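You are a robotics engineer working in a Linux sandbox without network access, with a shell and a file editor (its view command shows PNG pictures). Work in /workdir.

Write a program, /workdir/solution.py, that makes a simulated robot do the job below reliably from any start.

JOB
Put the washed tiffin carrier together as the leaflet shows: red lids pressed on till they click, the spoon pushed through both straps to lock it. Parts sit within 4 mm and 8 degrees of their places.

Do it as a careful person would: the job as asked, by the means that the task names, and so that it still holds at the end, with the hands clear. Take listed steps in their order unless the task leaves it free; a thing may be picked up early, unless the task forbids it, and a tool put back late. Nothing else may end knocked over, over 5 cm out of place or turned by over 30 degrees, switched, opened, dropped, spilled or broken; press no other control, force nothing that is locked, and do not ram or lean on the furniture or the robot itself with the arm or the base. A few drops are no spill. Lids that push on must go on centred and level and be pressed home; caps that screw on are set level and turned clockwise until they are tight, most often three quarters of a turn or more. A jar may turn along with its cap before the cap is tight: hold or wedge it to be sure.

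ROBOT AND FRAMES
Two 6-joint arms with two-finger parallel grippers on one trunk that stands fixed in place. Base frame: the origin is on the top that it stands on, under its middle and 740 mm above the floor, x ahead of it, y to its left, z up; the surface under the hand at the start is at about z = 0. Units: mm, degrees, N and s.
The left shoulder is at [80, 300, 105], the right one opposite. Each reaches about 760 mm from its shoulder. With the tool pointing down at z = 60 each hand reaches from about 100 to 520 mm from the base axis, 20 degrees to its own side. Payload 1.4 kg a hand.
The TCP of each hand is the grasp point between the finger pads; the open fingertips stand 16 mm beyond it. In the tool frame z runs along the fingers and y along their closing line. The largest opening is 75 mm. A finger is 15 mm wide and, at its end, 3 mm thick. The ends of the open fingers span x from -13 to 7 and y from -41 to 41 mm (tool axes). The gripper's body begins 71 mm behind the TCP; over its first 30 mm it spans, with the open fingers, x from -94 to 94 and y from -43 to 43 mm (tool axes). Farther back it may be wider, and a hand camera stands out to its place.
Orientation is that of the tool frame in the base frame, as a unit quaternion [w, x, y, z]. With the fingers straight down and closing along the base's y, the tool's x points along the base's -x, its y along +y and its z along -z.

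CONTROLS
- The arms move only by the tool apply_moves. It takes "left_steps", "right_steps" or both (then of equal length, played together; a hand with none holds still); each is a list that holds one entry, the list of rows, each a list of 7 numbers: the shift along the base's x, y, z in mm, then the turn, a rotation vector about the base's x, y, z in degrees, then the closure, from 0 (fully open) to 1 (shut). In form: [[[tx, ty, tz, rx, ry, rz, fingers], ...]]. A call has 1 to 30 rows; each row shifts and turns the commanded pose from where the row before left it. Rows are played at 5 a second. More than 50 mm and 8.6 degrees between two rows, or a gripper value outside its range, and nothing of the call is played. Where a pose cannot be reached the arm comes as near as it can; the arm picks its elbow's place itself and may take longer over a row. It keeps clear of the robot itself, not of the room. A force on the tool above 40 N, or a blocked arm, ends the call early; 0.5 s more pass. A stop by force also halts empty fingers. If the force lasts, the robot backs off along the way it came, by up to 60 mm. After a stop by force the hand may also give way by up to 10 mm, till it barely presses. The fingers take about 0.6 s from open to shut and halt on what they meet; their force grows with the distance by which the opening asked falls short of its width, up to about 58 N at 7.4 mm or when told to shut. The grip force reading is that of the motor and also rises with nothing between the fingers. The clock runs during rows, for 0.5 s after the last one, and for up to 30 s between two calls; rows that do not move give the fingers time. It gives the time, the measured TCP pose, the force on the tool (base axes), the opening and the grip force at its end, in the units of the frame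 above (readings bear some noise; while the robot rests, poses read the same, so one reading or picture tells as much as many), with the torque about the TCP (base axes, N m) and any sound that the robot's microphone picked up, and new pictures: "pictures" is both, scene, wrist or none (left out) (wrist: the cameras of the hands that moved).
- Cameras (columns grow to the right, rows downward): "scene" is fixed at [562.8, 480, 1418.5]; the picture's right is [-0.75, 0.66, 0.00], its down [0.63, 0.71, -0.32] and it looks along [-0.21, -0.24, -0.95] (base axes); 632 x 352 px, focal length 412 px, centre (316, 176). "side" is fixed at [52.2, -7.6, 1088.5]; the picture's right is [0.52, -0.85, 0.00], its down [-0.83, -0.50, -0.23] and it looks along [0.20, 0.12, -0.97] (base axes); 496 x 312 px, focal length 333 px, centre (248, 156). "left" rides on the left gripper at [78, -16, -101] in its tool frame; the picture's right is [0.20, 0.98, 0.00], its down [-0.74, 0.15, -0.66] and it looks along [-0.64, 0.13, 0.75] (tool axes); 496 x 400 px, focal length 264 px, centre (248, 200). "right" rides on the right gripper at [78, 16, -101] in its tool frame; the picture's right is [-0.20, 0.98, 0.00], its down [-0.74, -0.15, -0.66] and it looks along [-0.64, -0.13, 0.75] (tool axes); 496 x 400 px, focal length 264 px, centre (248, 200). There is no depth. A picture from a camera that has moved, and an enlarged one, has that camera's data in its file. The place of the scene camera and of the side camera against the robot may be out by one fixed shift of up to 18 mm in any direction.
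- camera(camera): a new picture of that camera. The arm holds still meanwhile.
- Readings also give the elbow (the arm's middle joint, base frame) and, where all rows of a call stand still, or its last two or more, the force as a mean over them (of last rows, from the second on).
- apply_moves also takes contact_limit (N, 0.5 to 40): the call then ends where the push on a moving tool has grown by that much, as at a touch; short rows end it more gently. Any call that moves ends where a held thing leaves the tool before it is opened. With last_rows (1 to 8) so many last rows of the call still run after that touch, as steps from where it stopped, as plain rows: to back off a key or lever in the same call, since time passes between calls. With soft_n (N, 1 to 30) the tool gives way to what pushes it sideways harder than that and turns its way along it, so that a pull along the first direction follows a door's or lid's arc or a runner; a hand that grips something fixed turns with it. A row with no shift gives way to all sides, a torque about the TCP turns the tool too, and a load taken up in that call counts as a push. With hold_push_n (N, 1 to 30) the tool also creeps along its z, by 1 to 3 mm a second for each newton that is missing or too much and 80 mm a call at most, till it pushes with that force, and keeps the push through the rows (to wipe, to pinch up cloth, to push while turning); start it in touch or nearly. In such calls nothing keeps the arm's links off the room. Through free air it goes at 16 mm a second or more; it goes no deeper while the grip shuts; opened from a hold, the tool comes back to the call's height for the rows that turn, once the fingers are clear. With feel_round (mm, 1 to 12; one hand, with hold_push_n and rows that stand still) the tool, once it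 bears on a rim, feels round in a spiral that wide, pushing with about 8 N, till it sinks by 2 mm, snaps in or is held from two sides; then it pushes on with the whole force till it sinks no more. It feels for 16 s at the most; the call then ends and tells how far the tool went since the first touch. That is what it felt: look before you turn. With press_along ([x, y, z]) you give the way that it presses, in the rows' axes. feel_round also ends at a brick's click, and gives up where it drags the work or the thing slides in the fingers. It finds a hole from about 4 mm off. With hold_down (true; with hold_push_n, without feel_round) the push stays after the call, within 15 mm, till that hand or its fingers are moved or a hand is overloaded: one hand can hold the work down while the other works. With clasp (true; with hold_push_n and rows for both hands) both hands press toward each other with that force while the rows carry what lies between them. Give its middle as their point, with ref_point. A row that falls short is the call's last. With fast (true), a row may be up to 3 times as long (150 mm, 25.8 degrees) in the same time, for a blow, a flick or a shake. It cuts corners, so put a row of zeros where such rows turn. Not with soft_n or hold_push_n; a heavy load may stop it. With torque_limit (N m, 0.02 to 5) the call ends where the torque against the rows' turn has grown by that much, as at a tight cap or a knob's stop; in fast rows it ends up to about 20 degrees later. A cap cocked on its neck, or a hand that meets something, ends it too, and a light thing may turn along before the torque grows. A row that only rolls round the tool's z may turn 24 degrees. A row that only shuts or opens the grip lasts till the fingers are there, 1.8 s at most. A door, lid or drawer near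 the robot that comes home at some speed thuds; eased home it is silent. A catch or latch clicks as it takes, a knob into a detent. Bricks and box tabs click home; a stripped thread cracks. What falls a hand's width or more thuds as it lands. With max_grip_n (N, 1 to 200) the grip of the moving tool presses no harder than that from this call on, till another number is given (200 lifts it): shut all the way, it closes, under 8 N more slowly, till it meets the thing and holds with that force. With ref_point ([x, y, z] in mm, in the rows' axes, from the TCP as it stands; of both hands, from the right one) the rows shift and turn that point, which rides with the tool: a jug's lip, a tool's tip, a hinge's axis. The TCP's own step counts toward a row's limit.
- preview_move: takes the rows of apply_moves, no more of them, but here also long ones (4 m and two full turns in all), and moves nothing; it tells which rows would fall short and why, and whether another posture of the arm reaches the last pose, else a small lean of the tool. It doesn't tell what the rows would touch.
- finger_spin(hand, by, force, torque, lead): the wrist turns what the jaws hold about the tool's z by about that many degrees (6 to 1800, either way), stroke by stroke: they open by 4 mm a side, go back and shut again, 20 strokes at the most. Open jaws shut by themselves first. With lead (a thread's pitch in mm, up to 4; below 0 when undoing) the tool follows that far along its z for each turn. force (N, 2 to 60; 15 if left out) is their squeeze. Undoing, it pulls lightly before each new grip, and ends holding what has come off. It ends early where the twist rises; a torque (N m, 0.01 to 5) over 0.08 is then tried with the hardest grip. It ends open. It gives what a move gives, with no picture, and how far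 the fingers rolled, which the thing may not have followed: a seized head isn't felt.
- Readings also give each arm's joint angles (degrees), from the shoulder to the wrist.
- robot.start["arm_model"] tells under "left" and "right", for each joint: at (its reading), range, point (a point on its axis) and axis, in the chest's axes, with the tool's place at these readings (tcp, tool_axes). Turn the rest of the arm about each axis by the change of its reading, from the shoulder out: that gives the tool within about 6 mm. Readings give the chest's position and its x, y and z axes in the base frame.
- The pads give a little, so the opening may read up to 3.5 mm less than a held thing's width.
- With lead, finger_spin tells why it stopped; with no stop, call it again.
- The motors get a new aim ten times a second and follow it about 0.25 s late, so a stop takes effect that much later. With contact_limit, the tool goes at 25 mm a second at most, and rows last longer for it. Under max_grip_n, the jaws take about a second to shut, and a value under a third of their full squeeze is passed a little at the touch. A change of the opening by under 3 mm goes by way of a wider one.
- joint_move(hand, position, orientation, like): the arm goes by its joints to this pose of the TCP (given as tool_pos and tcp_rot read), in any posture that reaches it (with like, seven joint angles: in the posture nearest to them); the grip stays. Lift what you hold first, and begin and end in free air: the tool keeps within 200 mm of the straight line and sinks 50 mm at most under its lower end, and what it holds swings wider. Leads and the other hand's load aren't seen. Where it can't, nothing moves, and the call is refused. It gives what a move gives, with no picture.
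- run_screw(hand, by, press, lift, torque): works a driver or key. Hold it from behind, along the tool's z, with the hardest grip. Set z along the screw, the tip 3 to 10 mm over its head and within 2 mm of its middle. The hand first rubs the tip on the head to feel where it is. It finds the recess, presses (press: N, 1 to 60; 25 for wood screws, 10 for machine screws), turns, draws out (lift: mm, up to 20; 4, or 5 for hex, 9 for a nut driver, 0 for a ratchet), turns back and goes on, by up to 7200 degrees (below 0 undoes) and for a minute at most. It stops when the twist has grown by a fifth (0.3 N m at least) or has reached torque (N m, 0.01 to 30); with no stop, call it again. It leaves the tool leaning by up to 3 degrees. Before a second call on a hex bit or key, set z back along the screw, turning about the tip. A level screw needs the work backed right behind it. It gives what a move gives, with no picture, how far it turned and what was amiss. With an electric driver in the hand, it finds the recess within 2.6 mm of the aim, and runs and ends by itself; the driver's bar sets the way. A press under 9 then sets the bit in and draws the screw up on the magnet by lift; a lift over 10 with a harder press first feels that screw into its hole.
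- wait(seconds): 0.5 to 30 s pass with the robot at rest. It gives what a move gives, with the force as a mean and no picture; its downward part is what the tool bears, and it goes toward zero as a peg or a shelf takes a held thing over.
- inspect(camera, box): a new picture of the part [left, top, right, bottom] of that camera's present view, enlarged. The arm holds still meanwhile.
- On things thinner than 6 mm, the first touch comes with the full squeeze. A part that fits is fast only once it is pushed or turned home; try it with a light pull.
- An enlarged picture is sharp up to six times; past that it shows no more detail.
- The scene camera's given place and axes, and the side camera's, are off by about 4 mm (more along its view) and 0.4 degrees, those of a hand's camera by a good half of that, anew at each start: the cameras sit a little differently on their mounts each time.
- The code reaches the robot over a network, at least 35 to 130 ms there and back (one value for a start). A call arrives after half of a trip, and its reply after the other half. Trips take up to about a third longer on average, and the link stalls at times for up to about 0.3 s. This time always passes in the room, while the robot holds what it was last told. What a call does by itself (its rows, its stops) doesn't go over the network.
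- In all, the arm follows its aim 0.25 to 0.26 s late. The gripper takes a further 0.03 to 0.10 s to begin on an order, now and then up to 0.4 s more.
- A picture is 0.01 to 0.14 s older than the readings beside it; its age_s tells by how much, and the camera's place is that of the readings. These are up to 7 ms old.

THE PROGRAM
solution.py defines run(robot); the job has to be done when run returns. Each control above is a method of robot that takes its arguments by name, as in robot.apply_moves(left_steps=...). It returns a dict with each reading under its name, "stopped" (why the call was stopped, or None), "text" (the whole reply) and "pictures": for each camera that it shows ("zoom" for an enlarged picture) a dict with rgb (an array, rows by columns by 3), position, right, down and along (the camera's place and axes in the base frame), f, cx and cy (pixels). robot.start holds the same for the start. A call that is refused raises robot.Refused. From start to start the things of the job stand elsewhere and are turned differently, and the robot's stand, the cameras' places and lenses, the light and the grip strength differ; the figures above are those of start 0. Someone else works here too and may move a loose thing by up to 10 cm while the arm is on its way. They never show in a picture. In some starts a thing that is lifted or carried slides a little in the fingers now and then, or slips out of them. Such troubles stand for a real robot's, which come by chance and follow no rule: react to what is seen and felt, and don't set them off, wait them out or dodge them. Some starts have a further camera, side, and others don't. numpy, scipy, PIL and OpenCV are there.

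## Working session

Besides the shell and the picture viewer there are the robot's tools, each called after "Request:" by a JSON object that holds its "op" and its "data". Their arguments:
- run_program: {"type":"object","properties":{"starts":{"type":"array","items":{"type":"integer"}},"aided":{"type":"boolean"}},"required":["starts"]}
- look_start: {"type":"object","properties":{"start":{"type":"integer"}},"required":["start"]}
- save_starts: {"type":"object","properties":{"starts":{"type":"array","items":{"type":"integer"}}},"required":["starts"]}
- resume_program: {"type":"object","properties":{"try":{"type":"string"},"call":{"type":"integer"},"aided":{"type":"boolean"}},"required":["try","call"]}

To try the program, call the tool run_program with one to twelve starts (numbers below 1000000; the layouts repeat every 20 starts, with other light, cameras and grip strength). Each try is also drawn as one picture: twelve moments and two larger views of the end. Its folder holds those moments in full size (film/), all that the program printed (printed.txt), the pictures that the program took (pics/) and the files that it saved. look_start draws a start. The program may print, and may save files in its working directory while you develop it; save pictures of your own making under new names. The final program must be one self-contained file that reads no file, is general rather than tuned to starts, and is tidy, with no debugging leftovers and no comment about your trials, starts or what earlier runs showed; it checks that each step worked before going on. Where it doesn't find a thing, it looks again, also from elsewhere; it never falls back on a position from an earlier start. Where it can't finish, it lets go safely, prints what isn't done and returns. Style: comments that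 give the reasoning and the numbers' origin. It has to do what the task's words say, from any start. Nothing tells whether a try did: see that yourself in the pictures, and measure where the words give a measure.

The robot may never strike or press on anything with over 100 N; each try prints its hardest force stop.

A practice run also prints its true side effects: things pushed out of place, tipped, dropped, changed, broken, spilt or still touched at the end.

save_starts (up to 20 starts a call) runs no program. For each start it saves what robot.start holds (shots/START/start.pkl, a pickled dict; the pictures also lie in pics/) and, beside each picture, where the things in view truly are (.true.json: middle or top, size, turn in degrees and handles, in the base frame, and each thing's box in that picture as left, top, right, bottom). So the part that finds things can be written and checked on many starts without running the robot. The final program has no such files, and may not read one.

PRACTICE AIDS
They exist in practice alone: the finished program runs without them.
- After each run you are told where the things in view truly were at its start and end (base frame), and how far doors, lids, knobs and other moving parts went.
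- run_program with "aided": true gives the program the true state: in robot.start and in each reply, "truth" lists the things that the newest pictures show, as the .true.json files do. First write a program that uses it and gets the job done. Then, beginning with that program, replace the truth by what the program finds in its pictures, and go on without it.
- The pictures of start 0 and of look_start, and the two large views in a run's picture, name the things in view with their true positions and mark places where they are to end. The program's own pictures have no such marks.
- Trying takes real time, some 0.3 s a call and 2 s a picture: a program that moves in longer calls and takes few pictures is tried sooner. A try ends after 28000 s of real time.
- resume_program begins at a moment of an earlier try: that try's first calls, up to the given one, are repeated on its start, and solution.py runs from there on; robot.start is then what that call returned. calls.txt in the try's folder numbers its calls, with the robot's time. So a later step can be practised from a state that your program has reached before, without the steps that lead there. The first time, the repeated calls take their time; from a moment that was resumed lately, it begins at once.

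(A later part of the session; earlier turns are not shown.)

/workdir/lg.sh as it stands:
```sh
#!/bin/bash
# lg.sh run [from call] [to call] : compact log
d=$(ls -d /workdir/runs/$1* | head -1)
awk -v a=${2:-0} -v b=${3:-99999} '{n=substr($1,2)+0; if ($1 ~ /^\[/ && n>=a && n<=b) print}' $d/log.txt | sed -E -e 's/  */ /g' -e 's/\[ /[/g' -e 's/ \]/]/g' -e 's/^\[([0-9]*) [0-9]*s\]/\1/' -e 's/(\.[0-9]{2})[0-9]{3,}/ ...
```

```bash
cd /workdir; ls runs | tail -5; cat build.sh; W=130 ./lg.sh 037_start103 | grep -B14 -A10 TROUBLE | head -80
```

```text
036_start94
036_start97
036_start99
037_start103
037_start107
#!/bin/bash
# build.sh [experiment.py] : development build; build.sh final : the final program
cd /workdir
if [ "$1" = final ]; then cat src/[a-y]_*.py > solution.py; else cat src/[a-z]_*.py $1 > solution.py; fi
python3 -m py_compile solution.py && wc -l solution.py
106 glide l z=76.8 miss [1.2 0.4 0.] 0.4 F [0. -0. 2.] 
108 see 108 two-well tin: OK 0.88/2/309 [0.5 -0.4 -0.3 0.1 0. 0.1] sd [0.7 0.8 0.7]
109 glide l z=76.8 miss [0.6 1.1 -0.] 0.3 F [-0. -1. -2.] 
110 glide l z=76.8 miss [-0.6 -0.6 0.] 0.3 F [-2. -4. -2.] 
111 glide l z=65.8 miss [-0.7 -0. -0.] 0.3 F [-0. 1. 2.] 
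112 glide l z=54.9 miss [-0.3 -0. 0.5] 0.2 F [-1. -1. 2.] 
113 glide l z=51.9 miss [-0.1 -0.7 -0.1] 0.3 F [1. 0. 2.] 
115 glide l z=81.8 miss [-0.1 0.6 0.5] 0.3 F [-0. 0. -4.] 
116 glide l z=111.8 miss [0.6 0.5 1.1] 0.2 F [0. -0. -4.] 
116 width 2.2
116 PLACE left two-well tin
118 see 118 two-well tin: OK 0.92/3/212 [0.8 0.1 -0.5 0.4 0.4 2.2] sd [2.9 1.9 2.3]
118 way 0 0 11.37
119 reply {'stopped': 'stopped in row 8 (left hand): the held thing left the tool; the commanded pose is now the measured one', 's
120 TROUBLE the two-well tin isn't where it was
122 glide l z=232.1 miss [-2.8 -0.4 -0.4] 0.8 F [-1. -1. -4.] 
123 glide l z=252.1 miss [-2.5 -0.9 0.4] 0.7 F [-1. -1. -3.] 
145 fetch two-well tin left lack 0.0 seat [11.2 10.4] [290.5 329.06 4.] tilt 44.0 [-6.09 58.72 47.37]
145 PICK left two-well tin
149 see 149 two-well tin: OK 0.79/0/337 0.80/1/346 [-0.1 -0.4 -0.5 0. 0.1 0.1] sd [1.9 2. 1.3]
150 glide l z=111.4 miss [0.4 -0.7 1.6] 1.5 F [-1. -2. -3.] 
151 glide l z=111.4 miss [0.3 -0. 0.6] 1.3 F [-0. -0. -2.] 
152 glide l z=111.4 miss [-0. 0.2 -0.3] 1.2 F [-1. -0. -3.] 
153 glide l z=111.4 miss [0.6 -0.5 -1.] 0.9 F [0. 1. 3.] 
154 glide l z=111.4 miss [0.4 -0.2 1.5] 1.3 F [0. -2. -1.] 
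```

```bash
cd /workdir; W=140 ./lg.sh 037_start107 | tail -70
```

```text
634 glide r z=169.8 miss [-0.1 0.8 -1.] 0.3 F [-2. -2. -3.] 
636 see 636 spoon: OK 0.61/1/167 [-0.1 -0.1 -0.2 0. -0. 0.] sd [0.3 0.1 0.4]
636 see 636 handle: OK 0.75/4/130 0.77/2/121 [0.4 0.7 0.8 0.1 -0. 0.1] sd [0.6 0.6 0.6]
636 see 636 frame: OK 0.80/3/262 [0.6 -0.6 -0. -0. -0. -0.1] sd [0.6 0.5 0.3]
637 see 637 knobbed lid: OK 0.80/1/209 0.80/0/210 [0. -0.2 -0. 0. -0. 0.] sd [0.1 0.3 0.1]
637 see 637 handle: OK 0.82/0/311 0.82/0/313 [-0. 0. 0. 0. -0. -0.] sd [0.1 0.3 0.1]
637 see 637 two-well tin: OK 0.67/1/148 [-0.1 -0.3 -0.1 -0. 0.1 -0.] sd [0.1 0.3 0.1]
637 see 637 frame: OK 0.65/0/176 [0.1 0.1 -0. -0. -0. 0.] sd [0.1 0.3 0.1]
637 see 637 spoon: OK 0.71/10/185 [0.8 0.2 0.2 0.1 -0.5 0.1] sd [0.9 0.3 0.7]
638 glide r z=169.8 miss [-0.3 -1. -0.3] 0.2 F [-3. -2. -4.] 
640 see 640 spoon: OK 0.58/0/154 [-0. -0. -0.2 0. -0.1 0.] sd [0.3 0.1 0.4]
640 see 640 handle: OK 0.69/1/150 0.74/0/153 [0.2 0.2 0.4 -0. -0. 0.] sd [0.5 0.5 0.5]
640 see 640 knobbed lid: OK 0.70/7/52 [-0.7 -0.3 0.4 0. -0. 0.] sd [0.5 0.3 0.3]
640 see 640 frame: OK 0.81/2/297 [-0.5 -0.1 -0.1 0. 0.1 0.] sd [0.5 0.4 0.3]
641 see 641 knobbed lid: OK 0.76/5/205 0.78/0/205 [-0.3 0.1 0.1 0. 0. 0.] sd [0.1 0.2 0.1]
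641 see 641 handle: OK 0.81/5/307 0.81/1/301 [0.3 0.1 0.2 0. -0. 0.] sd [0.1 0.2 0.1]
641 see 641 two-well tin: OK 0.71/5/141 [0.2 -0.3 0.1 0.1 0.1 -0.] sd [0.1 0.2 0.1]
641 see 641 frame: OK 0.66/3/177 [0.3 0. 0. -0. 0. 0.] sd [0.1 0.3 0.1]
641 see 641 spoon: OK 0.72/8/185 [-0.8 0.1 0.4 0. -0.3 0.1] sd [0.9 0.2 0.7]
642 glide r z=169.8 miss [-1.1 0.8 -0.3] 0.3 F [-3. -3. -3.] 
644 see 644 spoon: OK 0.62/1/145 [0.1 0. -0.3 0. -0.1 0.] sd [0.3 0.1 0.4]
644 see 644 handle: OK 0.74/1/160 0.76/0/160 [-0. 0.3 -0.2 -0. 0. 0.1] sd [0.5 0.5 0.5]
644 see 644 knobbed lid: OK 0.67/1/56 [-0.2 0.2 -0.1 -0. -0. -0.] sd [0.5 0.2 0.3]
644 see 644 frame: OK 0.85/1/279 [-0. 0.2 -0. 0.1 0. -0.] sd [0.5 0.4 0.3]
645 see 645 knobbed lid: OK 0.80/4/206 0.80/0/206 [-0.3 0.1 0.1 -0. -0. -0.] sd [0.1 0.2 0.1]
645 see 645 handle: OK 0.80/4/301 0.81/1/304 [0.3 0. 0.2 0. -0.1 -0.] sd [0.1 0.2 0.1]
645 see 645 two-well tin: OK 0.69/4/141 [0.2 -0.3 0. 0. 0.1 -0.] sd [0.1 0.2 0.1]
645 see 645 frame: OK 0.69/3/188 [0.3 0.1 -0.1 0. 0. 0.] sd [0.1 0.3 0.1]
645 see 645 spoon: OK 0.75/4/178 [-0. 0.1 0.2 -0.1 -0.3 0.] sd [0.9 0.2 0.7]
647 see 647 spoon: OK 0.61/1/144 [0.1 0.1 -0.1 0. 0. -0.] sd [0.3 0.1 0.4]
647 see 647 handle: OK 0.75/1/160 0.76/0/159 [0.1 0.1 0.1 -0. 0. 0.] sd [0.4 0.1 0.2]
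647 see 647 knobbed lid: OK 0.67/3/57 [-0.1 0.3 -0.1 0. 0. -0.] sd [0.4 0.1 0.2]
647 see 647 frame: OK 0.85/3/305 [-0.6 -0.2 -0.1 0. 0.1 0.] sd [0.4 0.2 0.2]
648 see 648 knobbed lid: OK 0.80/2/206 0.79/0/206 [-0.2 0. 0.1 0. 0. 0.] sd [0.1 0.2 0.1]
648 see 648 handle: OK 0.81/2/303 0.81/1/307 [0.2 0. 0.1 0. -0. -0.] sd [0.1 0.2 0.1]
648 see 648 two-well tin: OK 0.67/3/143 [0.2 -0.2 0.1 0. 0. -0.] sd [0.1 0.2 0.1]
648 see 648 frame: OK 0.67/2/190 [0.2 0. -0. -0. 0. 0.] sd [0.1 0.3 0.1]
648 see 648 spoon: OK 0.77/2/178 [-0.1 0.1 0. -0.1 -0.2 0.] sd [0.9 0.2 0.7]
649 glide r z=169.8 miss [-1.2 0.8 0.2] 0.3 F [-3. -0. -1.] 
650 glide r z=169.8 miss [0.2 -0.4 0.7] 0.4 F [4. 1. 4.] 
651 glide r z=169.8 miss [0.8 0.6 0.7] 0.3 F [-2. -2. -3.] 
652 glide r z=169.8 miss [0.9 0.2 0.] 0.2 F [-3. -3. -4.] 
653 glide r z=169.8 miss [-0.8 0.3 -0.9] 0.2 F [-3. -3. -4.] 
654 glide r z=169.8 miss [0.7 -0.1 0.2] 0.3 F [3. 1. 1.] 
655 glide r z=169.8 miss [0.2 0.4 0.1] 0.2 F [-3. -3. -3.] 
657 see 657 spoon: OK 0.59/1/148 [-0. 0.1 0.3 0. 0.2 -0.] sd [0.3 0.1 0.4]
657 see 657 handle: OK 0.74/1/174 0.73/2/177 [0.1 0.4 -0.1 -0.1 0.1 0.1] sd [0.7 0.7 0.6]
657 see 657 knobbed lid: OK 0.74/3/56 [-0.5 0.5 -0.1 0.1 0. -0.] sd [0.6 0.3 0.3]
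657 see 657 frame: OK 0.85/1/340 [-0.3 0.4 -0. 0.1 0. 0.1] sd [0.6 0.4 0.3]
658 see 658 knobbed lid: OK 0.78/0/208 0.78/0/208 [-0.1 -0.1 0. -0. -0. 0.] sd [0.4 0.4 0.1]
658 see 658 handle: OK 0.84/0/293 0.83/0/294 [0. 0.1 0. -0. -0. -0.1] sd [0.2 0.3 0.1]
658 see 658 two-well tin: OK 0.68/1/139 [-0. -0.3 0. 0. 0. -0.] sd [0.1 0.3 0.1]
658 see 658 frame: OK 0.66/1/181 [0.1 0.1 -0.1 -0. -0. 0.] sd [0.1 0.3 0.1]
658 see 658 spoon: OK 0.72/2/176 [0.2 0.1 -0.5 -0.1 -0.6 0.] sd [0.9 0.3 0.7]
658 enter 22.90 0 False [15.46 1.14 0.41 0.03] [15.46 -0.37 1.07 0.4 -0.08 0.03]
659 glide r z=169.8 miss [1.2 -1.1 0.7] 0.3 F [-3. -3. -4.] 
661 see 661 spoon: OK 0.67/2/133 [0. 0.1 0.1 -0. 0.2 -0.1] sd [0.3 0.1 0.4]
661 see 661 two-well tin: OK 0.83/2/96 [0.4 0.3 0.1 0.1 -0. 0.1] sd [0.6 0.5 0.5]
661 see 661 handle: OK 0.76/1/168 [0.1 0. 0.2 -0. 0.1 0.1] sd [0.4 0.2 0.4]
661 see 661 knobbed lid: OK 0.69/7/76 [-0.2 0.6 -0. -0.1 -0. -0.1] sd [0.4 0.2 0.2]
661 see 661 frame: OK 0.86/0/311 [0.1 0.2 0. 0.1 0. -0.] sd [0.5 0.3 0.2]
662 see 662 knobbed lid: OK 0.78/0/208 0.78/0/208 [0. -0. 0. -0. -0. -0.] sd [0.1 0.2 0.1]
662 see 662 handle: OK 0.78/2/291 0.79/1/287 [0.1 0. 0.1 0. -0.1 -0.1] sd [0.1 0.2 0.1]
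662 see 662 two-well tin: OK 0.66/1/144 [-0. -0.2 -0. 0. 0.1 0.] sd [0.1 0.2 0.1]
662 see 662 frame: OK 0.62/0/173 [0. 0.1 0. -0. -0. 0.] sd [0.1 0.3 0.1]
662 see 662 spoon: OK 0.78/2/164 [0.4 0. -0.3 -0. -0.4 0.] sd [0.9 0.2 0.7]
666 glide r z=201.6 miss [-1.4 -1.6 -0.3] 0.6 F [-4. -3. -4.] 
667 glide r z=226.6 miss [-1.4 -1.3 -0.8] 0.4 F [-4. -1. -5.] 
669 see 669 spoon: OK 0.76/8/156 [-1.8 2.3 0.5 0. -0.1 -0.2] sd [1. 1. 0.7]
669 after True [-0.92 1.22 0.15 0.12]
```

```bash
cd /workdir; cat src/i_job.py
```

```text
# ======================================================================================
# The job
# ======================================================================================

THINGS = (YELLOW_TRAY, CREAM_TRAY, FRAME, TWO_WELL_TIN, TWO_WELL_TIN, GROOVED_TIN, *[POT] * 4, *[POT_LID] * 4,
          LONG_DIVIDER, SHORT_DIVIDER, FLAT_LID, KNOB_LID, HANDLE, SPOON)
HANDLE_LEVEL = 163.0  # the top of the knob, on which the handle's plate lies


def follow_leaflet(frame, put):
    """Go through the leaflet's steps. `put` fills a seat, and returns the part that is then in it."""
    def tier(kind, below):
        step = 4.0 if below is frame else below.kind.height - TIN_FOOT
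        level = below.place[2] - frame.place[2] + step
        # Its body has to go between the straps, a tin's prongs have to take them between them, and its foot has to nest.
        passes = (TIN_FOOT,) if kind is KNOB_LID else (TIN_FOOT, kind.height - 14)
        gates = [STRAP_TOP - level - height for height in passes] + [6]
        return put(Tier(kind, below, (0, 0, step), gates, 1.6, STRAP_TOP + 10 - level, frame))

    def fill(tin):
        pots = [put(Seat(POT, tin, (0, side * WELL, TIN_FLOOR), (3,), 2.2, 65)) for side in BOTH]
        for side, pot in zip(BOTH, pots):
            # A lid would pass the tin's rim with only 2 mm to spare, so it comes down nearer to the middle.
            put(Seat(POT_LID, pot, (0, 0, POT_HEIGHT - POT_LID_SKIRT), (8,), 1.2, guide=tin, swerve=-2.5 * side))
        return tin

    deep = tier(GROOVED_TIN, fill(tier(TWO_WELL_TIN, frame)))
    floor = (0, 0, TIN_FLOOR)
    put(Grooves(LONG_DIVIDER, deep, floor, (GROOVE_TOP - TIN_FLOOR,), 0.7, 72, early=9))
    put(Grooves(SHORT_DIVIDER, deep, floor, (GROOVE_TOP - TIN_FLOOR, DIVIDER_HEIGHT / 2), 0.7, 72, yaw=90, early=6))
    put(Seat(FLAT_LID, deep, (0, 0, TIN_FLOOR + DIVIDER_HEIGHT), (25, 3), 1.9, 115))  # from above the straps
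    tier(KNOB_LID, fill(tier(TWO_WELL_TIN, deep)))
    put(Seat(HANDLE, frame, (0, 0, HANDLE_LEVEL), (STRAP_TOP - HANDLE_LEVEL, 3), 1.6, 35))
    gates = [strap - SPOON_TIP - Windows.HOME for strap in (STRAP_OUT, -STRAP_IN)]
    put(Windows(SPOON, frame, (0, 0, WINDOW_LOW + SHAFT / 2), gates, 1.5, gates[0] + 22, early=0.1))


class Job(Handling):
    def __init__(self, robot):
        super().__init__(robot)
        self.undone = list(THINGS[3:])

    def clear_hands(self):
        """Open the empty hands that are down among the things, and raise them."""
        for arm in self.arms:
            if arm.tool.place[2] < 260:
                try:
                    if not arm.held and arm.opening < arm.width + 1:
                        self.set_opening(arm, arm.width + LET_GO)
                    self.withdraw(arm, 40)
                except Lost:
                    raise
                except Trouble:
                    pass  # if it can't rise, the next move plans its own way out

    def persist(self, step, *arguments):
        """Do a step; if something goes amiss, find out how things stand now and do it again."""
        trouble = None
        for attempt in range(12):
            try:
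                if trouble:
                    self.clear_hands()
                    if isinstance(trouble, Lost):
                        self.refind(trouble.part)
                    elif attempt % 2 == 0:
                        self.put_down()
                return step(*arguments)
            except Trouble as error:
                trouble = error
                print(f"Amiss: {error}.")
                say("TROUBLE", error)
        raise trouble

    def put_down(self):
        """Stand a held part on the table, so that it can be taken anew."""
        for arm in self.arms:
            if arm.held:
                best, most = None, -np.inf
                for place in self.stands(arm.held):
                    seat = self.table_seat(arm.held.kind, place)
                    ease = self.rate_seat(arm, seat, inverse(arm.held.local)[None]).max()
                    if ease > most:
                        best, most = seat, ease
                    if most > 0:
                        break
                if best is None:
                    raise Trouble(f"there is no place to put the {arm.held.kind.name} down")
                self.place(arm, best)

    def put(self, seat):
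        def step():
            if seat.base.footing in self.missing:
                self.known(FRAME)
            arm = next((arm for arm in self.arms if arm.held), None)
            askew = seat.part in self.parts and seat.part.parent is seat.base
            self.place(arm or self.fetch(seat, [seat.part] if askew else self.known(seat.kind)), seat)
            return seat.part

        part = self.persist(step)
        self.undone.remove(seat.kind)
        for arm in self.arms:
            arm.shunned.clear()
        return part

    def learn_arm(self, arm):
        marks = self.known(FRAME) + [part for part in self.parts if part.kind in (TWO_WELL_TIN, GROOVED_TIN)]
        self.rest(self.other(arm))
        self.calibrate(arm, marks)

    def rehearse(self, place, tolls):
        """What the hardest step would lack if the frame stood at this place. `tolls` holds one for each kind and arm."""
        def put(seat):
            if seat.kind in tolls:
                eases = np.array([self.rate_seat(arm, seat, seat.kind.grips) - seat.kind.costs - toll
                                  for arm, toll in zip(self.arms, tolls[seat.kind])])
                lacks.append(AMPLE * (seat.kind is not LONG_DIVIDER) - eases.max())  # it passes close by a strap anywhere
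                if seat.focus is not None and max(lacks) < AMPLE:
                    hand, seat.choice, grip = np.unravel_index(np.argmax(eases), eases.shape)
                    seat.hold = inverse(seat.kind.grips[grip])
                    seat.part = Part(seat.kind, self.arms[hand].tool, seat.hold)
                    lacks.append(AMPLE * (self.watch_post(self.arms[hand], seat) is None))
            self.parts.append(Part(seat.kind, seat.base, inverse(seat.base.pose) @ seat.pose @ seat.on_way(seat.way, 0)))
            return self.parts[-1]

        real, self.parts, lacks = self.parts, [Part(FRAME, None, place)], [0.0]
        follow_leaflet(self.parts[0], put)
        self.parts = real
        say("rehearse", place[:3, 3], round(yaw_of(place)), np.array(lacks))
        return max(lacks)

    def site_frame(self):
        """Leave the frame where it stands, unless a later step would be hard or out of reach there."""
        self.put_down()
        frame, tolls = self.known(FRAME)[0], {}
        # Small parts are easily passed from hand to hand; for a large one there may be no room on the table.
        for kind in (TWO_WELL_TIN, GROOVED_TIN, KNOB_LID, LONG_DIVIDER, SHORT_DIVIDER, HANDLE, SPOON):
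            takes = self.rate_picks(self.known(kind)[0]).max(axis=(1, 2)) > 0
            tolls[kind] = np.where(takes, 0, 6 if kind.circle else 0.5)
        lack = self.rehearse(frame.pose, tolls)
        if lack > AMPLE / 2:
            self.move_aside(frame, lambda place: self.rehearse(place, tolls), lack - 1.5)
        return frame

    def prepare(self):
        self.survey(THINGS)
        for arm in self.arms:
            self.persist(self.learn_arm, arm)
        return self.persist(self.site_frame)

    def assemble(self, frame):
        follow_leaflet(frame, self.put)
        for arm in self.arms:
            self.rest(arm)

    def give_up(self):
        """Leave the hands empty and clear, as far as that can be done."""
        for step in (self.clear_hands, self.put_down, *[functools.partial(self.rest, arm) for arm in self.arms]):
            with contextlib.suppress(Trouble):
                step()
```

```bash
cd /workdir; cat src/h_handling.py
```

```text
# ======================================================================================
# Picking parts up and setting them down
# ======================================================================================

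HOVER = 60.0  # from this far above a part, the hand's camera sees all of it
SPARE, LET_GO = 14.0, 6.0  # the opening beyond a part's width, to take it and to leave it
GUARD = 25.0  # N; ends a move at a touch, and is more than the joints' friction shows
BORNE = 6.0  # N; with this much more force a part is known to rest on something
# How far a part may have shifted unseen: in its own axes, in the stack or as it was let go ...
JOSTLED, BRUSHED = variances(0.4, 0.4, 0, 0, 0, 0.4), variances(4, 4, 0, 0, 0, 4)
ASKEW = variances(4, 4, 4, 7, 7, 7)
# ... and in the tool's axes, as the pads closed on it or as it slid between them.
PINCHED, SLID = variances(1.5, 1.5, 0.5, 1, 1.5, 3), variances(4, 0.5, 4, 1.5, 7, 3)
CREPT = variances(0.1, 0, 0.1, 0, 0.2, 0)


def levelled(frame):
    return upright(*frame[:3, 3], yaw_of(frame))


def in_hand(play, part):
    """A play that is given in the tool's axes, in those of the held part."""
    return passed_down(part.local) @ play @ passed_down(part.local).T


def shortfall(eases, enough):
    """By how much each ease is less than enough, or than the best one where none is enough."""
    return np.maximum(np.clip(eases.max(), -20, enough) - eases, 0)


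def spaced(start, end, stride):
    """From start to end in equal steps no longer than the stride, without the start."""
    return np.linspace(start, end, int(np.ceil(abs(end - start) / stride)) + 1)[1:]


class Seat:
    """The place of a part: at `offset` in the axes of `base`, and turned by `yaw` against `guide`.

    The part comes in from `rise` away. At the distances in `gates` it enters something tight,
    with `room` to either side; up to the first of them it keeps `swerve` aside. It is let go
    `early` before its place, or pressed till it clicks. A way in is a turn of the part and a
    lean that it may start with, where the arm's reach ends.
    """

    axis = UP  # against the way in, in the part's axes
    leans = (0,)
    tips = np.zeros((1, 3))  # the points of the part that have to pass a gate
    focus = None  # the spot that the free hand's camera has to watch, if any
    attempts, depth = 10, 4.5  # how often it is tried at each gate, and how far beyond that
    play = ASKEW  # how far off its place the part is looked for, once it is let go

    def __init__(self, kind, base, offset, gates, room, rise=HOVER, guide=None, yaw=0.0, early=0.0, swerve=0.0):
        self.kind, self.base, self.offset, self.guide, self.yaw = kind, base, offset, guide or base, yaw
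        self.gates, self.room, self.rise, self.early, self.swerve = gates, room, rise, early, swerve
        self.clicks = kind is POT_LID
        self.ways = list(itertools.product(self.turns(), self.leans))
        self.choice, self.ease = 0, 0.0  # the chosen way
        self.part, self.hold, self.rated_hold = None, None, None  # the part, and its pose in the tool's axes
        self.drag = 2.0  # N; what the joints' friction shows as while the part goes in freely
        self.slack = 0.5 if room > 1.5 or self.clicks else 0.3  # degrees by which the wrist may be off

    def turns(self):
        return self.kind.turns

    @property
    def way(self):
        return self.ways[self.choice]

    @property
    def pose(self):
        return upright(*carry(levelled(self.base.pose), self.offset), yaw_of(self.guide.pose) + self.yaw)

    @property
    def back(self):
        return (self.pose @ self.way[0])[:3, :3] @ self.axis

    def on_way(self, way, distance):
        """The part's pose at a distance along a way, in the seat's axes."""
        turn, lean = way
        before = distance - self.gates[0]
        lean *= np.interp(before, (6, self.rise - self.gates[0]), (0, 1))
        return shifted(turn @ pose(turn=(0, lean, 0)), (0, self.swerve * (before > 4), distance))

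    def all_ways(self):
        """The part's poses along each way, and what each way costs."""
        distances = np.linspace(self.early, self.rise, max(3, int(self.rise / 20) + 1))
        poses = self.pose @ np.array([[self.on_way(way, distance) for distance in distances] for way in self.ways])
        return poses, np.array([abs(lean) / 5 for _, lean in self.ways])

    def tool(self, distance, aside=np.eye(4)):
        """The tool's pose that has the held part this far from its place."""
        return self.pose @ self.on_way(self.way, distance) @ aside @ inverse(self.hold)

    def point(self, distance):
        """The point of the held part that matters most there, in the tool's axes."""
        return self.hold[:3, 3]

    def next_trial(self, failures):
        """If a part catches again and again, the pictures are a little off: it feels round in a spiral.

        The arm's own scatter of 0.6 mm does most of that where there is little room.
        """
        angle, radius = np.radians(137.5 * failures), 0.8 * (self.room - 0.35) * np.sqrt(failures - 1)
        return pose(radius * np.array([np.cos(angle), np.sin(angle)]) @ np.linalg.svd([self.axis])[2][1:])

    def shows_slips(self, own_camera):
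        """Whether a picture can be trusted if it has the part elsewhere in the hand than believed.

        Down in its tin, a pot's rim is easily taken for the tin's.
        """
        return self.kind is not POT or self.misfit()[0] > 30

    def left_to_watcher(self):
        """The doubts that only the free hand's camera can remove: about the holding hand's pose, and about the hold."""
        return np.zeros((2, 6, 6))

    def is_snagged(self):
        return False

    def stays_at(self):
        """How far from its place a part stays that has just slipped out of the fingers."""
        return 0.0

    def play_after_slip(self):
        return self.play

    def off(self):
        """The part's pose in the axes that it has in its place."""
        home = inverse(levelled(self.base.pose)) @ self.pose @ self.on_way(self.way, 0)
        return inverse(self.base.pose @ home) @ self.part.pose

    def misfit(self):
        """How far the part is from its place: along the way in, aside of it, in lean and in turn."""
        off = self.off()
        turn = abs(wrapped(yaw_of(off), self.kind.period)) if self.kind.period else 0.0
        return (carry(off, self.tips) @ self.axis).max(), norm(np.cross(off[:3, 3], self.axis)), lean_of(off), turn

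    def is_filled(self):
        """Within the job's 4 mm and 8 degrees, less what the pictures may be off by."""
        along, aside, lean, turn = self.misfit()
        return abs(along) < 2.5 and aside < max(3.3, self.room) and lean < 4 and turn < 6


class Tier(Seat):
    """The place of a tin or of the top lid, which comes down between the straps with 5 mm to either side."""

    def tool(self, distance, aside=np.eye(4)):
        """It keeps to their middle at first, since the tier below may sit 3 mm off that."""
        middle = (self.guide.place - self.pose[:3, 3]) * (1, 1, 0)
        return shifted(super().tool(distance, aside), middle * np.interp(distance, (10, 25), (0, 1)))

    def is_snagged(self):
        """On a strap's top it tips in the fingers, and a prong on the wrong side of a strap holds it aside."""
        along, aside, lean, turn = self.misfit()
        return along < self.rise - 6 and max(lean, turn, aside * (along < 10)) > 5


class Grooves(Seat):
    """A divider's place. Once it is well into its grooves it is let go, and slides home by itself."""

    # An end that stays on top is hardly felt, as the divider turns in the fingers; only a deep try shows it.
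    leans, attempts, depth = (0, -10, 10), 16, 6.0
    play = variances(2, 1, 5, 1, 6, 1)  # the grooves keep it upright, but an end may have stayed up

    @property
    def tips(self):
        return self.kind.shape.bounds * (1, 0, 0)

    @property
    def focus(self):
        return self.pose[:3, 3] + DIVIDER_HEIGHT * UP


class Windows(Seat):
    """The spoon's place. It comes in level from either side, and may start a little rolled."""

    axis, leans, play = np.array([1.0, 0, 0]), (0, -7, 7), None
    depth = 8.0  # where its tip catches, the wrist gives by 3 mm; and its length is seen only to 2 mm
    HOME = 12.3  # as in the leaflet: the tip stands out by 20 mm, and the bowl stops just short of the strap

    @property
    def focus(self):
        return carry(self.pose @ self.way[0], (35, 0, 0))

    def turns(self):
        return FRAME.turns

    def on_way(self, way, distance):
        """It goes through the middle of the windows, and in the end lies on their sills."""
        turn, roll = way
        lift = (WINDOW_HIGH - WINDOW_LOW - SHAFT) / 2 * (distance > 0)
        return turn @ pose((self.HOME + distance, 0, lift), (roll * distance / self.rise, 0, 0))

    def point(self, distance):
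        """The tip; once that is through the first window, midway between the two."""
        return carry(self.hold, (SPOON_TIP + max(self.gates[0] - distance, 0) / 2, 0, 0))

    def shows_slips(self, own_camera):
        """Too little of the shiny shaft shows from the side, or between the straps; and there they guide it."""
        return own_camera and self.misfit()[0] > self.gates[0] - 10

    def left_to_watcher(self):
        """The holding hand's camera looks along the spoon, so it hardly tells how far in it is, or how it is pitched.

        The watcher tells the first once it sees the bowl, and the second best while the whole shaft is outside.
        """
        distance = self.misfit()[0]
        along = np.append(self.hold[:3, 0], np.zeros(3)) * 0.8 * (distance < 90)
        return np.outer(along, along), variances(0, 0, 0, 0, 1.5 if distance > self.gates[0] - 10 else 0.4, 0)

    def stays_at(self):
        return self.misfit()[0]

    def play_after_slip(self):
        """It swings about the window that it is in."""
        from_window = passed_down(pose((self.HOME + self.stays_at() - STRAP_OUT, 0, 0)))
        return from_window @ variances(4, 1, 1, 6, 3, 10) @ from_window.T

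    def next_trial(self, failures):
        """The tip feels round, while the shaft stays put where it will pass the first window."""
        tip, span = super().next_trial(failures)[:3, 3], STRAP_IN + STRAP_OUT
        pivot = pose((SPOON_TIP + span, 0, 0))
        return pivot @ pose(turn=np.degrees(np.cross(tip, self.axis) / span)) @ inverse(pivot)


class Handling(Finding):
    """The cell with its ways to take and leave parts."""

    watcher = None  # the free arm, while its camera looks on

    # ---- rating grips

    def rate(self, arm, ways, grips, opening, without=()):
        """For each way of a part and each grip, the ease with which an arm follows."""
        tools = ways[:, None] @ grips[:, None]
        return self.reach(arm, opening, without, alone=True).ease(tools.reshape(-1, *tools.shape[2:])).reshape(tools.shape[:2])

    def rate_pick(self, arm, part, at=None):
        """Ease for each turn and grip.

        The fingertips may come close to the floor, so they are rated a little higher. But as they
        shut they mustn't catch anything else, such as a tray's rim or a tin's wall.
        """
        kind = part.kind
        turned = levelled(part.pose if at is None else at) @ kind.turns
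        ways = np.stack([shifted(turned, height * UP) for height in np.linspace(5, HOVER, 3)], axis=1)
        swept = [corner + (0, side * y, 0) for corner in FINGER_END for side in BOTH
                 for y in np.arange(kind.thinnest / 2, (kind.width + SPARE) / 2 + 4, 2)]
        swept = carry((turned[:, None] @ kind.grips).reshape(-1, 4, 4), swept)
        caught = Obstacles(self.solids([part])).clearance(swept, np.zeros(swept.shape[1])) < 0.8
        return self.rate(arm, ways, kind.grips, kind.width + SPARE, [part]) - 10 * caught.reshape(len(turned), -1)

    def rate_seat(self, arm, seat, grips, without=()):
        """Ease for each way and grip."""
        ways, costs = seat.all_ways()
        return self.rate(arm, ways, grips, seat.kind.width + LET_GO, without) - costs[:, None]

    # ---- checking

    def shows(self, arm, part):
        return self.in_view(self.lenses[arm.name], arm.camera, part) > IN_VIEW

    def look(self, arm, part, play, loose=None):
        return self.see(self.photograph(arm, part), arm.camera, part, play, loose)

    def look_at_stack(self, arm, picture, base, play, but=None):
        """Update what a picture shows of a stack's top, and of a part in it. Tells if any of that was seen.

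        What shows most is asked first whether the stack has shifted. The frame is asked last, since
        any upright lines pass for its straps.
        """
        footing, seen = base.footing, False
        tops = sorted((part for part in self.parts if part.kind.radius and part.rides_on(footing) and part is not but),
                      key=lambda part: -part.place[2])[:3]
        shares = {part: self.in_view(picture, arm.camera, part) for part in (*tops, *base.lineage[:2], footing)}
        for part in sorted(shares, key=lambda part: (part is footing, -shares[part] * len(part.shape.points))):
            play = None if seen and part is footing else play
            if shares[part] > IN_VIEW / 2 and self.see(picture, arm.camera, part, play, footing, SEEN - 0.1 * seen):
                seen, play = True, None if part.kind.period else play
        return seen

    def lookers(self, arm, part, near):
        """Take this hand's camera to a few views of a part, and then the other one's. Yields the arm at each view."""
        for looker, posture in ((arm, near), (self.other(arm), REST)):
            self.rest(self.other(looker))
            for view in self.views_of(looker, part, posture)[:9:4]:
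                self.travel(looker, view)
                yield looker

    def look_over(self, arm, top, near):
        """Make sure where a part or a stack stands. A tilted hand's camera doesn't see what is right below it."""
        looked = False
        for looker in self.lookers(arm, top, near):
            if self.look_at_stack(looker, self.photograph(looker, *top.lineage), top, PUSHED):
                return self.rest(self.other(arm))
            looked = True
        if looked:
            raise Lost(top.footing)

    def look_at_held(self, picture, looker, part, slips=True):
        """The grip's width tells that the part is there, so a poorer fit will do."""
        return self.see(picture, looker.camera, part, in_hand(SLID, part) if slips else None, enough=SEEN - 0.1)

    def look_at_seat(self, arm, seat):
        """Update the part and what it goes onto. Seen in one picture, the two share that camera's errors."""
        part, stack = seat.part, [] if seat.base is self.room else [seat.base]
        seen = expected = False
        self.belief.loosen(part, in_hand(CREPT, part))
        for looker in filter(None, (arm, self.watcher)):
            picture = self.photograph(looker, part, *stack, settled=looker is not arm, focus=seat.focus)
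< truncated lines 312-433 >
...r part in seat.base.lineage:
                self.belief.loosen(part, JOSTLED)
            if seat.clicks:
                if self.press(arm):
                    return 0.0
            else:
                self.look_at_seat(arm, seat)
                along, _, lean, _ = seat.misfit()
                say("   enter", gate, attempt, borne, np.array(seat.misfit()), step_between(np.eye(4), seat.off()))
                if along < (1.6 if home else gate - seat.depth + 2.5) and (watched or lean < 2.5):
                    return along
            aside = seat.next_trial(attempt + 1)
            self.glide(arm, seat.tool(gate + 3), seat.point(gate + 3))
        raise Trouble(f"the {seat.kind.name} doesn't go into its place")

    def advance(self, arm, seat, start, end):
        """Bring the held part on along its way, where nothing should hold it up."""
        for distance in spaced(start, end, 25 if end > seat.gates[0] else 18):
            if self.glide(arm, seat.tool(distance), seat.point(distance), seat.slack, contact_limit=GUARD):
                raise Trouble(f"the {seat.kind.name} met something on its way in")
            if distance > seat.gates[0]:
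                seat.drag = np.clip(arm.force @ seat.back, seat.drag, 10)
            if seat.focus is not None and distance < seat.gates[0]:
                # The stack tips at less force than the arm can feel, so it is watched instead.
                self.look_at_seat(arm, seat)
                if seat.misfit()[0] > distance + 5:
                    raise Trouble(f"the {seat.kind.name} sticks on its way in")

    def centre(self, arm, seat, distance):
        """Draw a part back to the middle of its seat; pressed down, it slides away from the soft arm.

        What is left over adds up from tier to tier, so it also goes up to a millimetre toward the frame's axis.
        """
        drift = (seat.base.footing.place - seat.base.place) * (1, 1, 0)
        goal = shifted(seat.tool(distance + 0.5), drift / max(norm(drift), 1))
        for _ in range(3):
            if norm(arm.miss(goal, seat.point(0))[0][:2]) > 0.7:
                self.glide(arm, goal, seat.point(0), seat.slack)

    def bring_in(self, arm, seat):
        """Take the held part through all gates. If that fails, back out by the same way."""
        distance = seat.rise
        try:
            self.look_at_seat(arm, seat)
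            self.settle(arm, seat.tool(distance), 2.0, seat.point(distance))
            for gate in seat.gates:
                self.advance(arm, seat, distance, gate + (5 if seat.swerve else 3))
                distance = self.enter(arm, seat, gate)
            if seat.gates[-1] >= 10:
                self.advance(arm, seat, distance, seat.early)
                self.settle(arm, seat.tool(seat.early), 1.2, seat.point(seat.early), tries=3)
            elif not seat.clicks and seat.base is not self.room:
                self.centre(arm, seat, distance)
        except Trouble:
            if arm.held:
                self.back_out(arm, seat)
            raise

    def stands_free(self, arm, part):
        """Whether a divider's top is seen midway between the fingers."""
        guess, blockers = self.belief.relative(part, arm.camera)[0], self.blockers(arm.camera, part)
        fit = fit_pose(self.photograph(arm, part), part.shape, guess, variances(2, 2, 1, 7, 1, 1), blockers)
        return bool(fit) and abs(carry(arm.camera.local @ fit.in_camera, DIVIDER_HEIGHT * UP)[1]) < 2.3

    def balance(self, arm, part, floor):
        """Leave a divider on its edge.

        It rights itself only from a lean of 5 degrees, and pads that spring back from a full squeeze
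        flick it farther than that. So the fingers slide down on it, pinch it upright again lightly,
        and stay round it till it stands free between them.
        """
        self.set_opening(arm, part.kind.width + 1.6)
        self.glide(arm, shifted(arm.tool.pose, (floor + 4 - carry(arm.tool.pose, FINGER_END)[:, 2].min()) * UP))
        for _ in range(5):
            self.set_opening(arm, part.kind.width - 0.4)
            self.set_opening(arm, part.kind.width + 10)
            if self.stands_free(arm, part):
                break
        self.set_opening(arm, 30)

    def let_go(self, arm, seat):
        """Leave the seat's part where it is, and take the hands away."""
        part, arm.sag = seat.part, np.zeros(6)
        self.play(arm, [arm.joints])  # it neither presses nor carries now, or the hand would jump as it opens
        self.belief.hand_over(part, None if seat.base is self.room else seat.base)
        distance = 0.0 if arm.held else seat.stays_at()
        arm.held, part.seat = None, seat
        if part.kind.flat and seat.base is self.room:
            self.balance(arm, part, seat.pose[2, 3])
        else:
            self.set_opening(arm, max(arm.width, part.kind.width) + LET_GO)
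        # The part sinks onto its seat, somewhere within the room that it has there.
        home = seat.pose @ seat.on_way(seat.way, distance)
        if part.parent is not None:
            home = inverse(levelled(part.parent.pose)) @ home
        self.belief.reset(part, part.parent, home, seat.room / 2, seat.room / 2, 0.4, 0.3, 0.3, 1.0)
        self.rest(self.other(arm))
        self.withdraw(arm, HOVER)

    def place(self, arm, seat):
        """Bring the held part to its place, leave it there and check it."""
        part = seat.part = arm.held
        seen = self.look_at_held(self.photograph(arm, part), arm, part)
        if not seen and self.shows(arm, part) and seat.base is not self.room:
            raise Trouble(f"the {part.kind.name} isn't seen in the hand")
        self.rest(self.other(arm))
        self.choose_way(arm, seat)
        if seat.base is not self.room:
            self.look_over(arm, seat.base, arm.joints_to(seat.tool(seat.rise)))
            self.choose_way(arm, seat)
        self.travel(arm, arm.joints_to(seat.tool(seat.rise)))
        post, self.watcher = None if seat.focus is None else self.watch_post(arm, seat), None
        if post is not None:
            self.watcher = self.other(arm)
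            self.travel(self.watcher, post)
        try:
            self.bring_in(arm, seat)
        except Lost:
            if arm.held or seat.base is self.room:
                raise
        slipped = not arm.held  # right over its place, so it may well have stayed there
        self.let_go(arm, seat)
        if slipped or not seat.clicks:
            self.check_seat(arm, seat, seat.play_after_slip() if slipped else seat.play)
        if slipped and seat.clicks:
            raise Trouble(f"the {part.kind.name} slipped out before it had clicked")

    def choose_way(self, arm, seat):
        eases = self.rate_seat(arm, seat, inverse(seat.part.local)[None])[:, 0]
        if not np.isfinite(eases.max()):
            raise Trouble(f"the {seat.kind.name} sits badly in the hand")
        seat.choice, seat.ease = np.argmax(eases), eases.max()
        seat.hold = seat.rated_hold = seat.part.local
        say("   way", int(np.argmax(eases)), seat.way[1], eases.max())

    def follow_hold(self, arm, seat):
        """The hand makes up for a part that has slid in it, as long as it then stays clear of things."""
        hold = seat.part.local
        if norm(step_between(inverse(seat.rated_hold), inverse(hold)).reshape(2, 3)).max() > 3:
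            say("   slid", step_between(inverse(seat.rated_hold), inverse(hold)))
            if self.rate_seat(arm, seat, inverse(hold)[None])[seat.choice, 0] < min(seat.ease, 2) - 2:
                raise Trouble(f"the {seat.kind.name} has slid too far in the hand")
            seat.rated_hold = hold
        seat.hold = hold

    def check_seat(self, arm, seat, play):
        part = seat.part
        seen = self.shows(arm, part) and self.look(arm, part, play)
        for looker in () if seen else self.lookers(arm, part, arm.joints):
            picture = self.photograph(looker, *part.lineage)
            if part.parent is not None:
                self.look_at_stack(looker, picture, part.parent, BRUSHED, but=part)
            if self.see(picture, looker.camera, part, play):
                seen = True
                break
        say("   after", bool(seen), np.array(seat.misfit()))
        if not seen:
            raise Lost(part)
        if seat.base is not self.room and not seat.is_filled():
            raise Trouble(f"the {part.kind.name} doesn't sit right")

    # ---- choosing

    def stands(self, part):
        """Poses at which a part may be left for a while, with room round them and near both arms; the best first."""
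        kind = part.kind
        others = Shape(*self.stand, Placed(self.room.shape.solids[0], self.room.pose),
                       *[other.solid for other in self.parts if not other.rides_on(part)])
        if kind is SPOON:
            # The fingers have to reach below its bowl, so its neck is laid across a tray's rim.
            places = np.array([levelled(tray.pose) @ upright(*point[:2], TRAY_RIM + SHAFT / 2, 90 * tangent[0] + yaw)
                               for tray in self.trays for point, tangent in zip(tray.shape.points[3::5], tray.shape.tangents[3::5])
                               for yaw in (-40, 0, 40, 140, 180, 220)]) @ pose((-SPOON_NECK, 0, 0))
            outlines = carry(places, kind.plan[::8])
            gaps = np.array([others.distance(outline).min() for outline in outlines])
            gaps[self.floor_at(outlines[:, norm(kind.plan[::8] - (SPOON_NECK, 0, 0)) > 30])[1].min(axis=1) < 8] = 0
            rests = [other.pose for other in self.parts if other.kind is RESTS and other.parent is None]
            places, gaps = np.array([*rests, *places]), np.append([70] * len(rests), gaps)
        else:
            # The part counts as a row of discs along its length.
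            length, radius = kind.shape.bounds[1, :2]
            spine = np.outer(np.linspace(-1, 1, int((length - radius) / 6) + 1), (length - radius, 0, 0))
            spots = np.array([(x, y, 0.0) for x in range(130, 520, 20) for y in range(-260, 261, 20)])
            spots[:, 2] = self.floor_at(spots)[0]
            places = np.array([upright(*spot, yaw) for spot in spots for yaw in range(0, kind.period or 1, 30)])
            discs = carry(places, spine)
            gaps = np.min([others.distance(discs.reshape(-1, 3) + height * UP) for height in (4, 25)], axis=0)
            gaps = gaps.reshape(len(places), -1).min(axis=1) - radius - 6
            gaps[self.floor_at(discs)[1].min(axis=1) < max(radius + 6, 14)] = 0
        worths = np.minimum(gaps, 70) - norm(places[:, :2, 3] - (280, 0)) / 6
        if kind is FRAME:  # with a strap to the left and one to the right, either hand can push the spoon from its own side
            worths -= 80 * np.abs(places[:, 0, 0])
        return places[[k for k in np.argsort(-worths, kind="stable") if gaps[k] > 12]]

    def table_seat(self, kind, place):
        in_room = inverse(self.room.pose) @ place
        return Seat(kind, self.room, in_room[:3, 3], (3,), 4.0, yaw=yaw_of(in_room))

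    def rate_picks(self, part, at=None):
        """Ease for each arm, turn and grip."""
        return np.array([self.rate_pick(arm, part, at) for arm in self.arms])

    def ease_later(self, part, frame):
        """The ease with which a part can be taken once the frame is full."""
        hazards, self.hazards = self.hazards, [*self.hazards, Placed(FULL_STACK, frame.pose)]
        ease, self.hazards = self.rate_picks(part).max(), hazards
        return ease

    def move_aside(self, part, lack_at, to_beat=np.inf):
        """Stand a part at a better place, if there is one; `lack_at` tells how much a place leaves to be wished."""
        kind, picks, best = part.kind, self.rate_picks(part), (to_beat,)
        lacks = shortfall(picks.max(axis=1) - kind.costs, AMPLE / 2)
        for count, place in enumerate(self.stands(part) if np.isfinite(lacks.min()) else ()):
            lack = lack_at(place)
            if lack < best[0]:
                totals = lack + lacks + np.maximum(AMPLE / 2 - self.rate_picks(part, place).max(axis=1), 0)
                if totals.min() < best[0]:
                    best = (totals.min(), *np.unravel_index(np.argmin(totals + kind.costs / 10), totals.shape), place)
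            if (len(best) > 1 or count >= 150) and best[0] < 0.5 + count / 12:  # the longer the search, the less it asks
                break
        if len(best) == 1:
            return False
        _, hand, grip, place = best
        say("move", kind.name, self.arms[hand].name, best[0], place[:3, 3], yaw_of(place), count)
        self.pick(self.arms[hand], part, kind.turns[np.argmax(picks[hand, :, grip])] @ kind.grips[grip])
        self.place(self.arms[hand], self.table_seat(kind, place))
        return True

    def fetch(self, seat, parts):
        """Take one of these parts with a hand and a grip that can also bring it to the seat.

        Where no hand can do both well, the part is first stood where one can.
        """
        def lack_at(place):
            return (lacks + np.maximum(AMPLE / 2 - self.rate_picks(part, place).max(axis=1), 0)).min()

        kind = seat.kind
        for moves in range(3):
            eases = np.array([self.rate_seat(arm, seat, kind.grips, parts if len(parts) == 1 else ()).max(axis=0) - kind.costs
                              for arm in self.arms])
            if not np.isfinite(eases.max()):
                raise Trouble(f"no hand can bring the {kind.name} to its place")
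            lacks, choices = shortfall(eases, AMPLE / 2 if seat.room > 1 else AMPLE), []
            for part in parts:
                picks = self.rate_picks(part)
                totals = lacks + shortfall(picks.max(axis=1), AMPLE / 2)
                worths = (2 * eases + picks.max(axis=1)) / 20 - totals
                hand, grip = np.unravel_index(np.argmax(worths), worths.shape)
                # A part goes first if the stack will later be in the hand's way.
                urgent = len(parts) > 1 and self.ease_later(part, seat.base.footing) < min(picks.max(), 2) - 0.5
                choices.append((urgent, worths[hand, grip], picks.max(), totals[hand, grip], part, self.arms[hand],
                                kind.turns[np.argmax(picks[hand, :, grip])] @ kind.grips[grip]))
            *_, lack, part, arm, grip = max(choices, key=lambda choice: choice[:3])
            say("fetch", kind.name, arm.name, "lack", lack, "seat", eases.max(axis=1), part.place, "tilt", 180 - lean_of(grip), grip[:3, 3])
            if lack > 2 and (not moves or lack == np.inf) and self.move_aside(part, lack_at, lack - 1.5):
                continue
            if lack < np.inf:
                self.pick(arm, part, grip)
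                return arm
            break
        raise Trouble(f"no hand gets a good hold on the {kind.name}") if part.confirmed else Lost(part)
```

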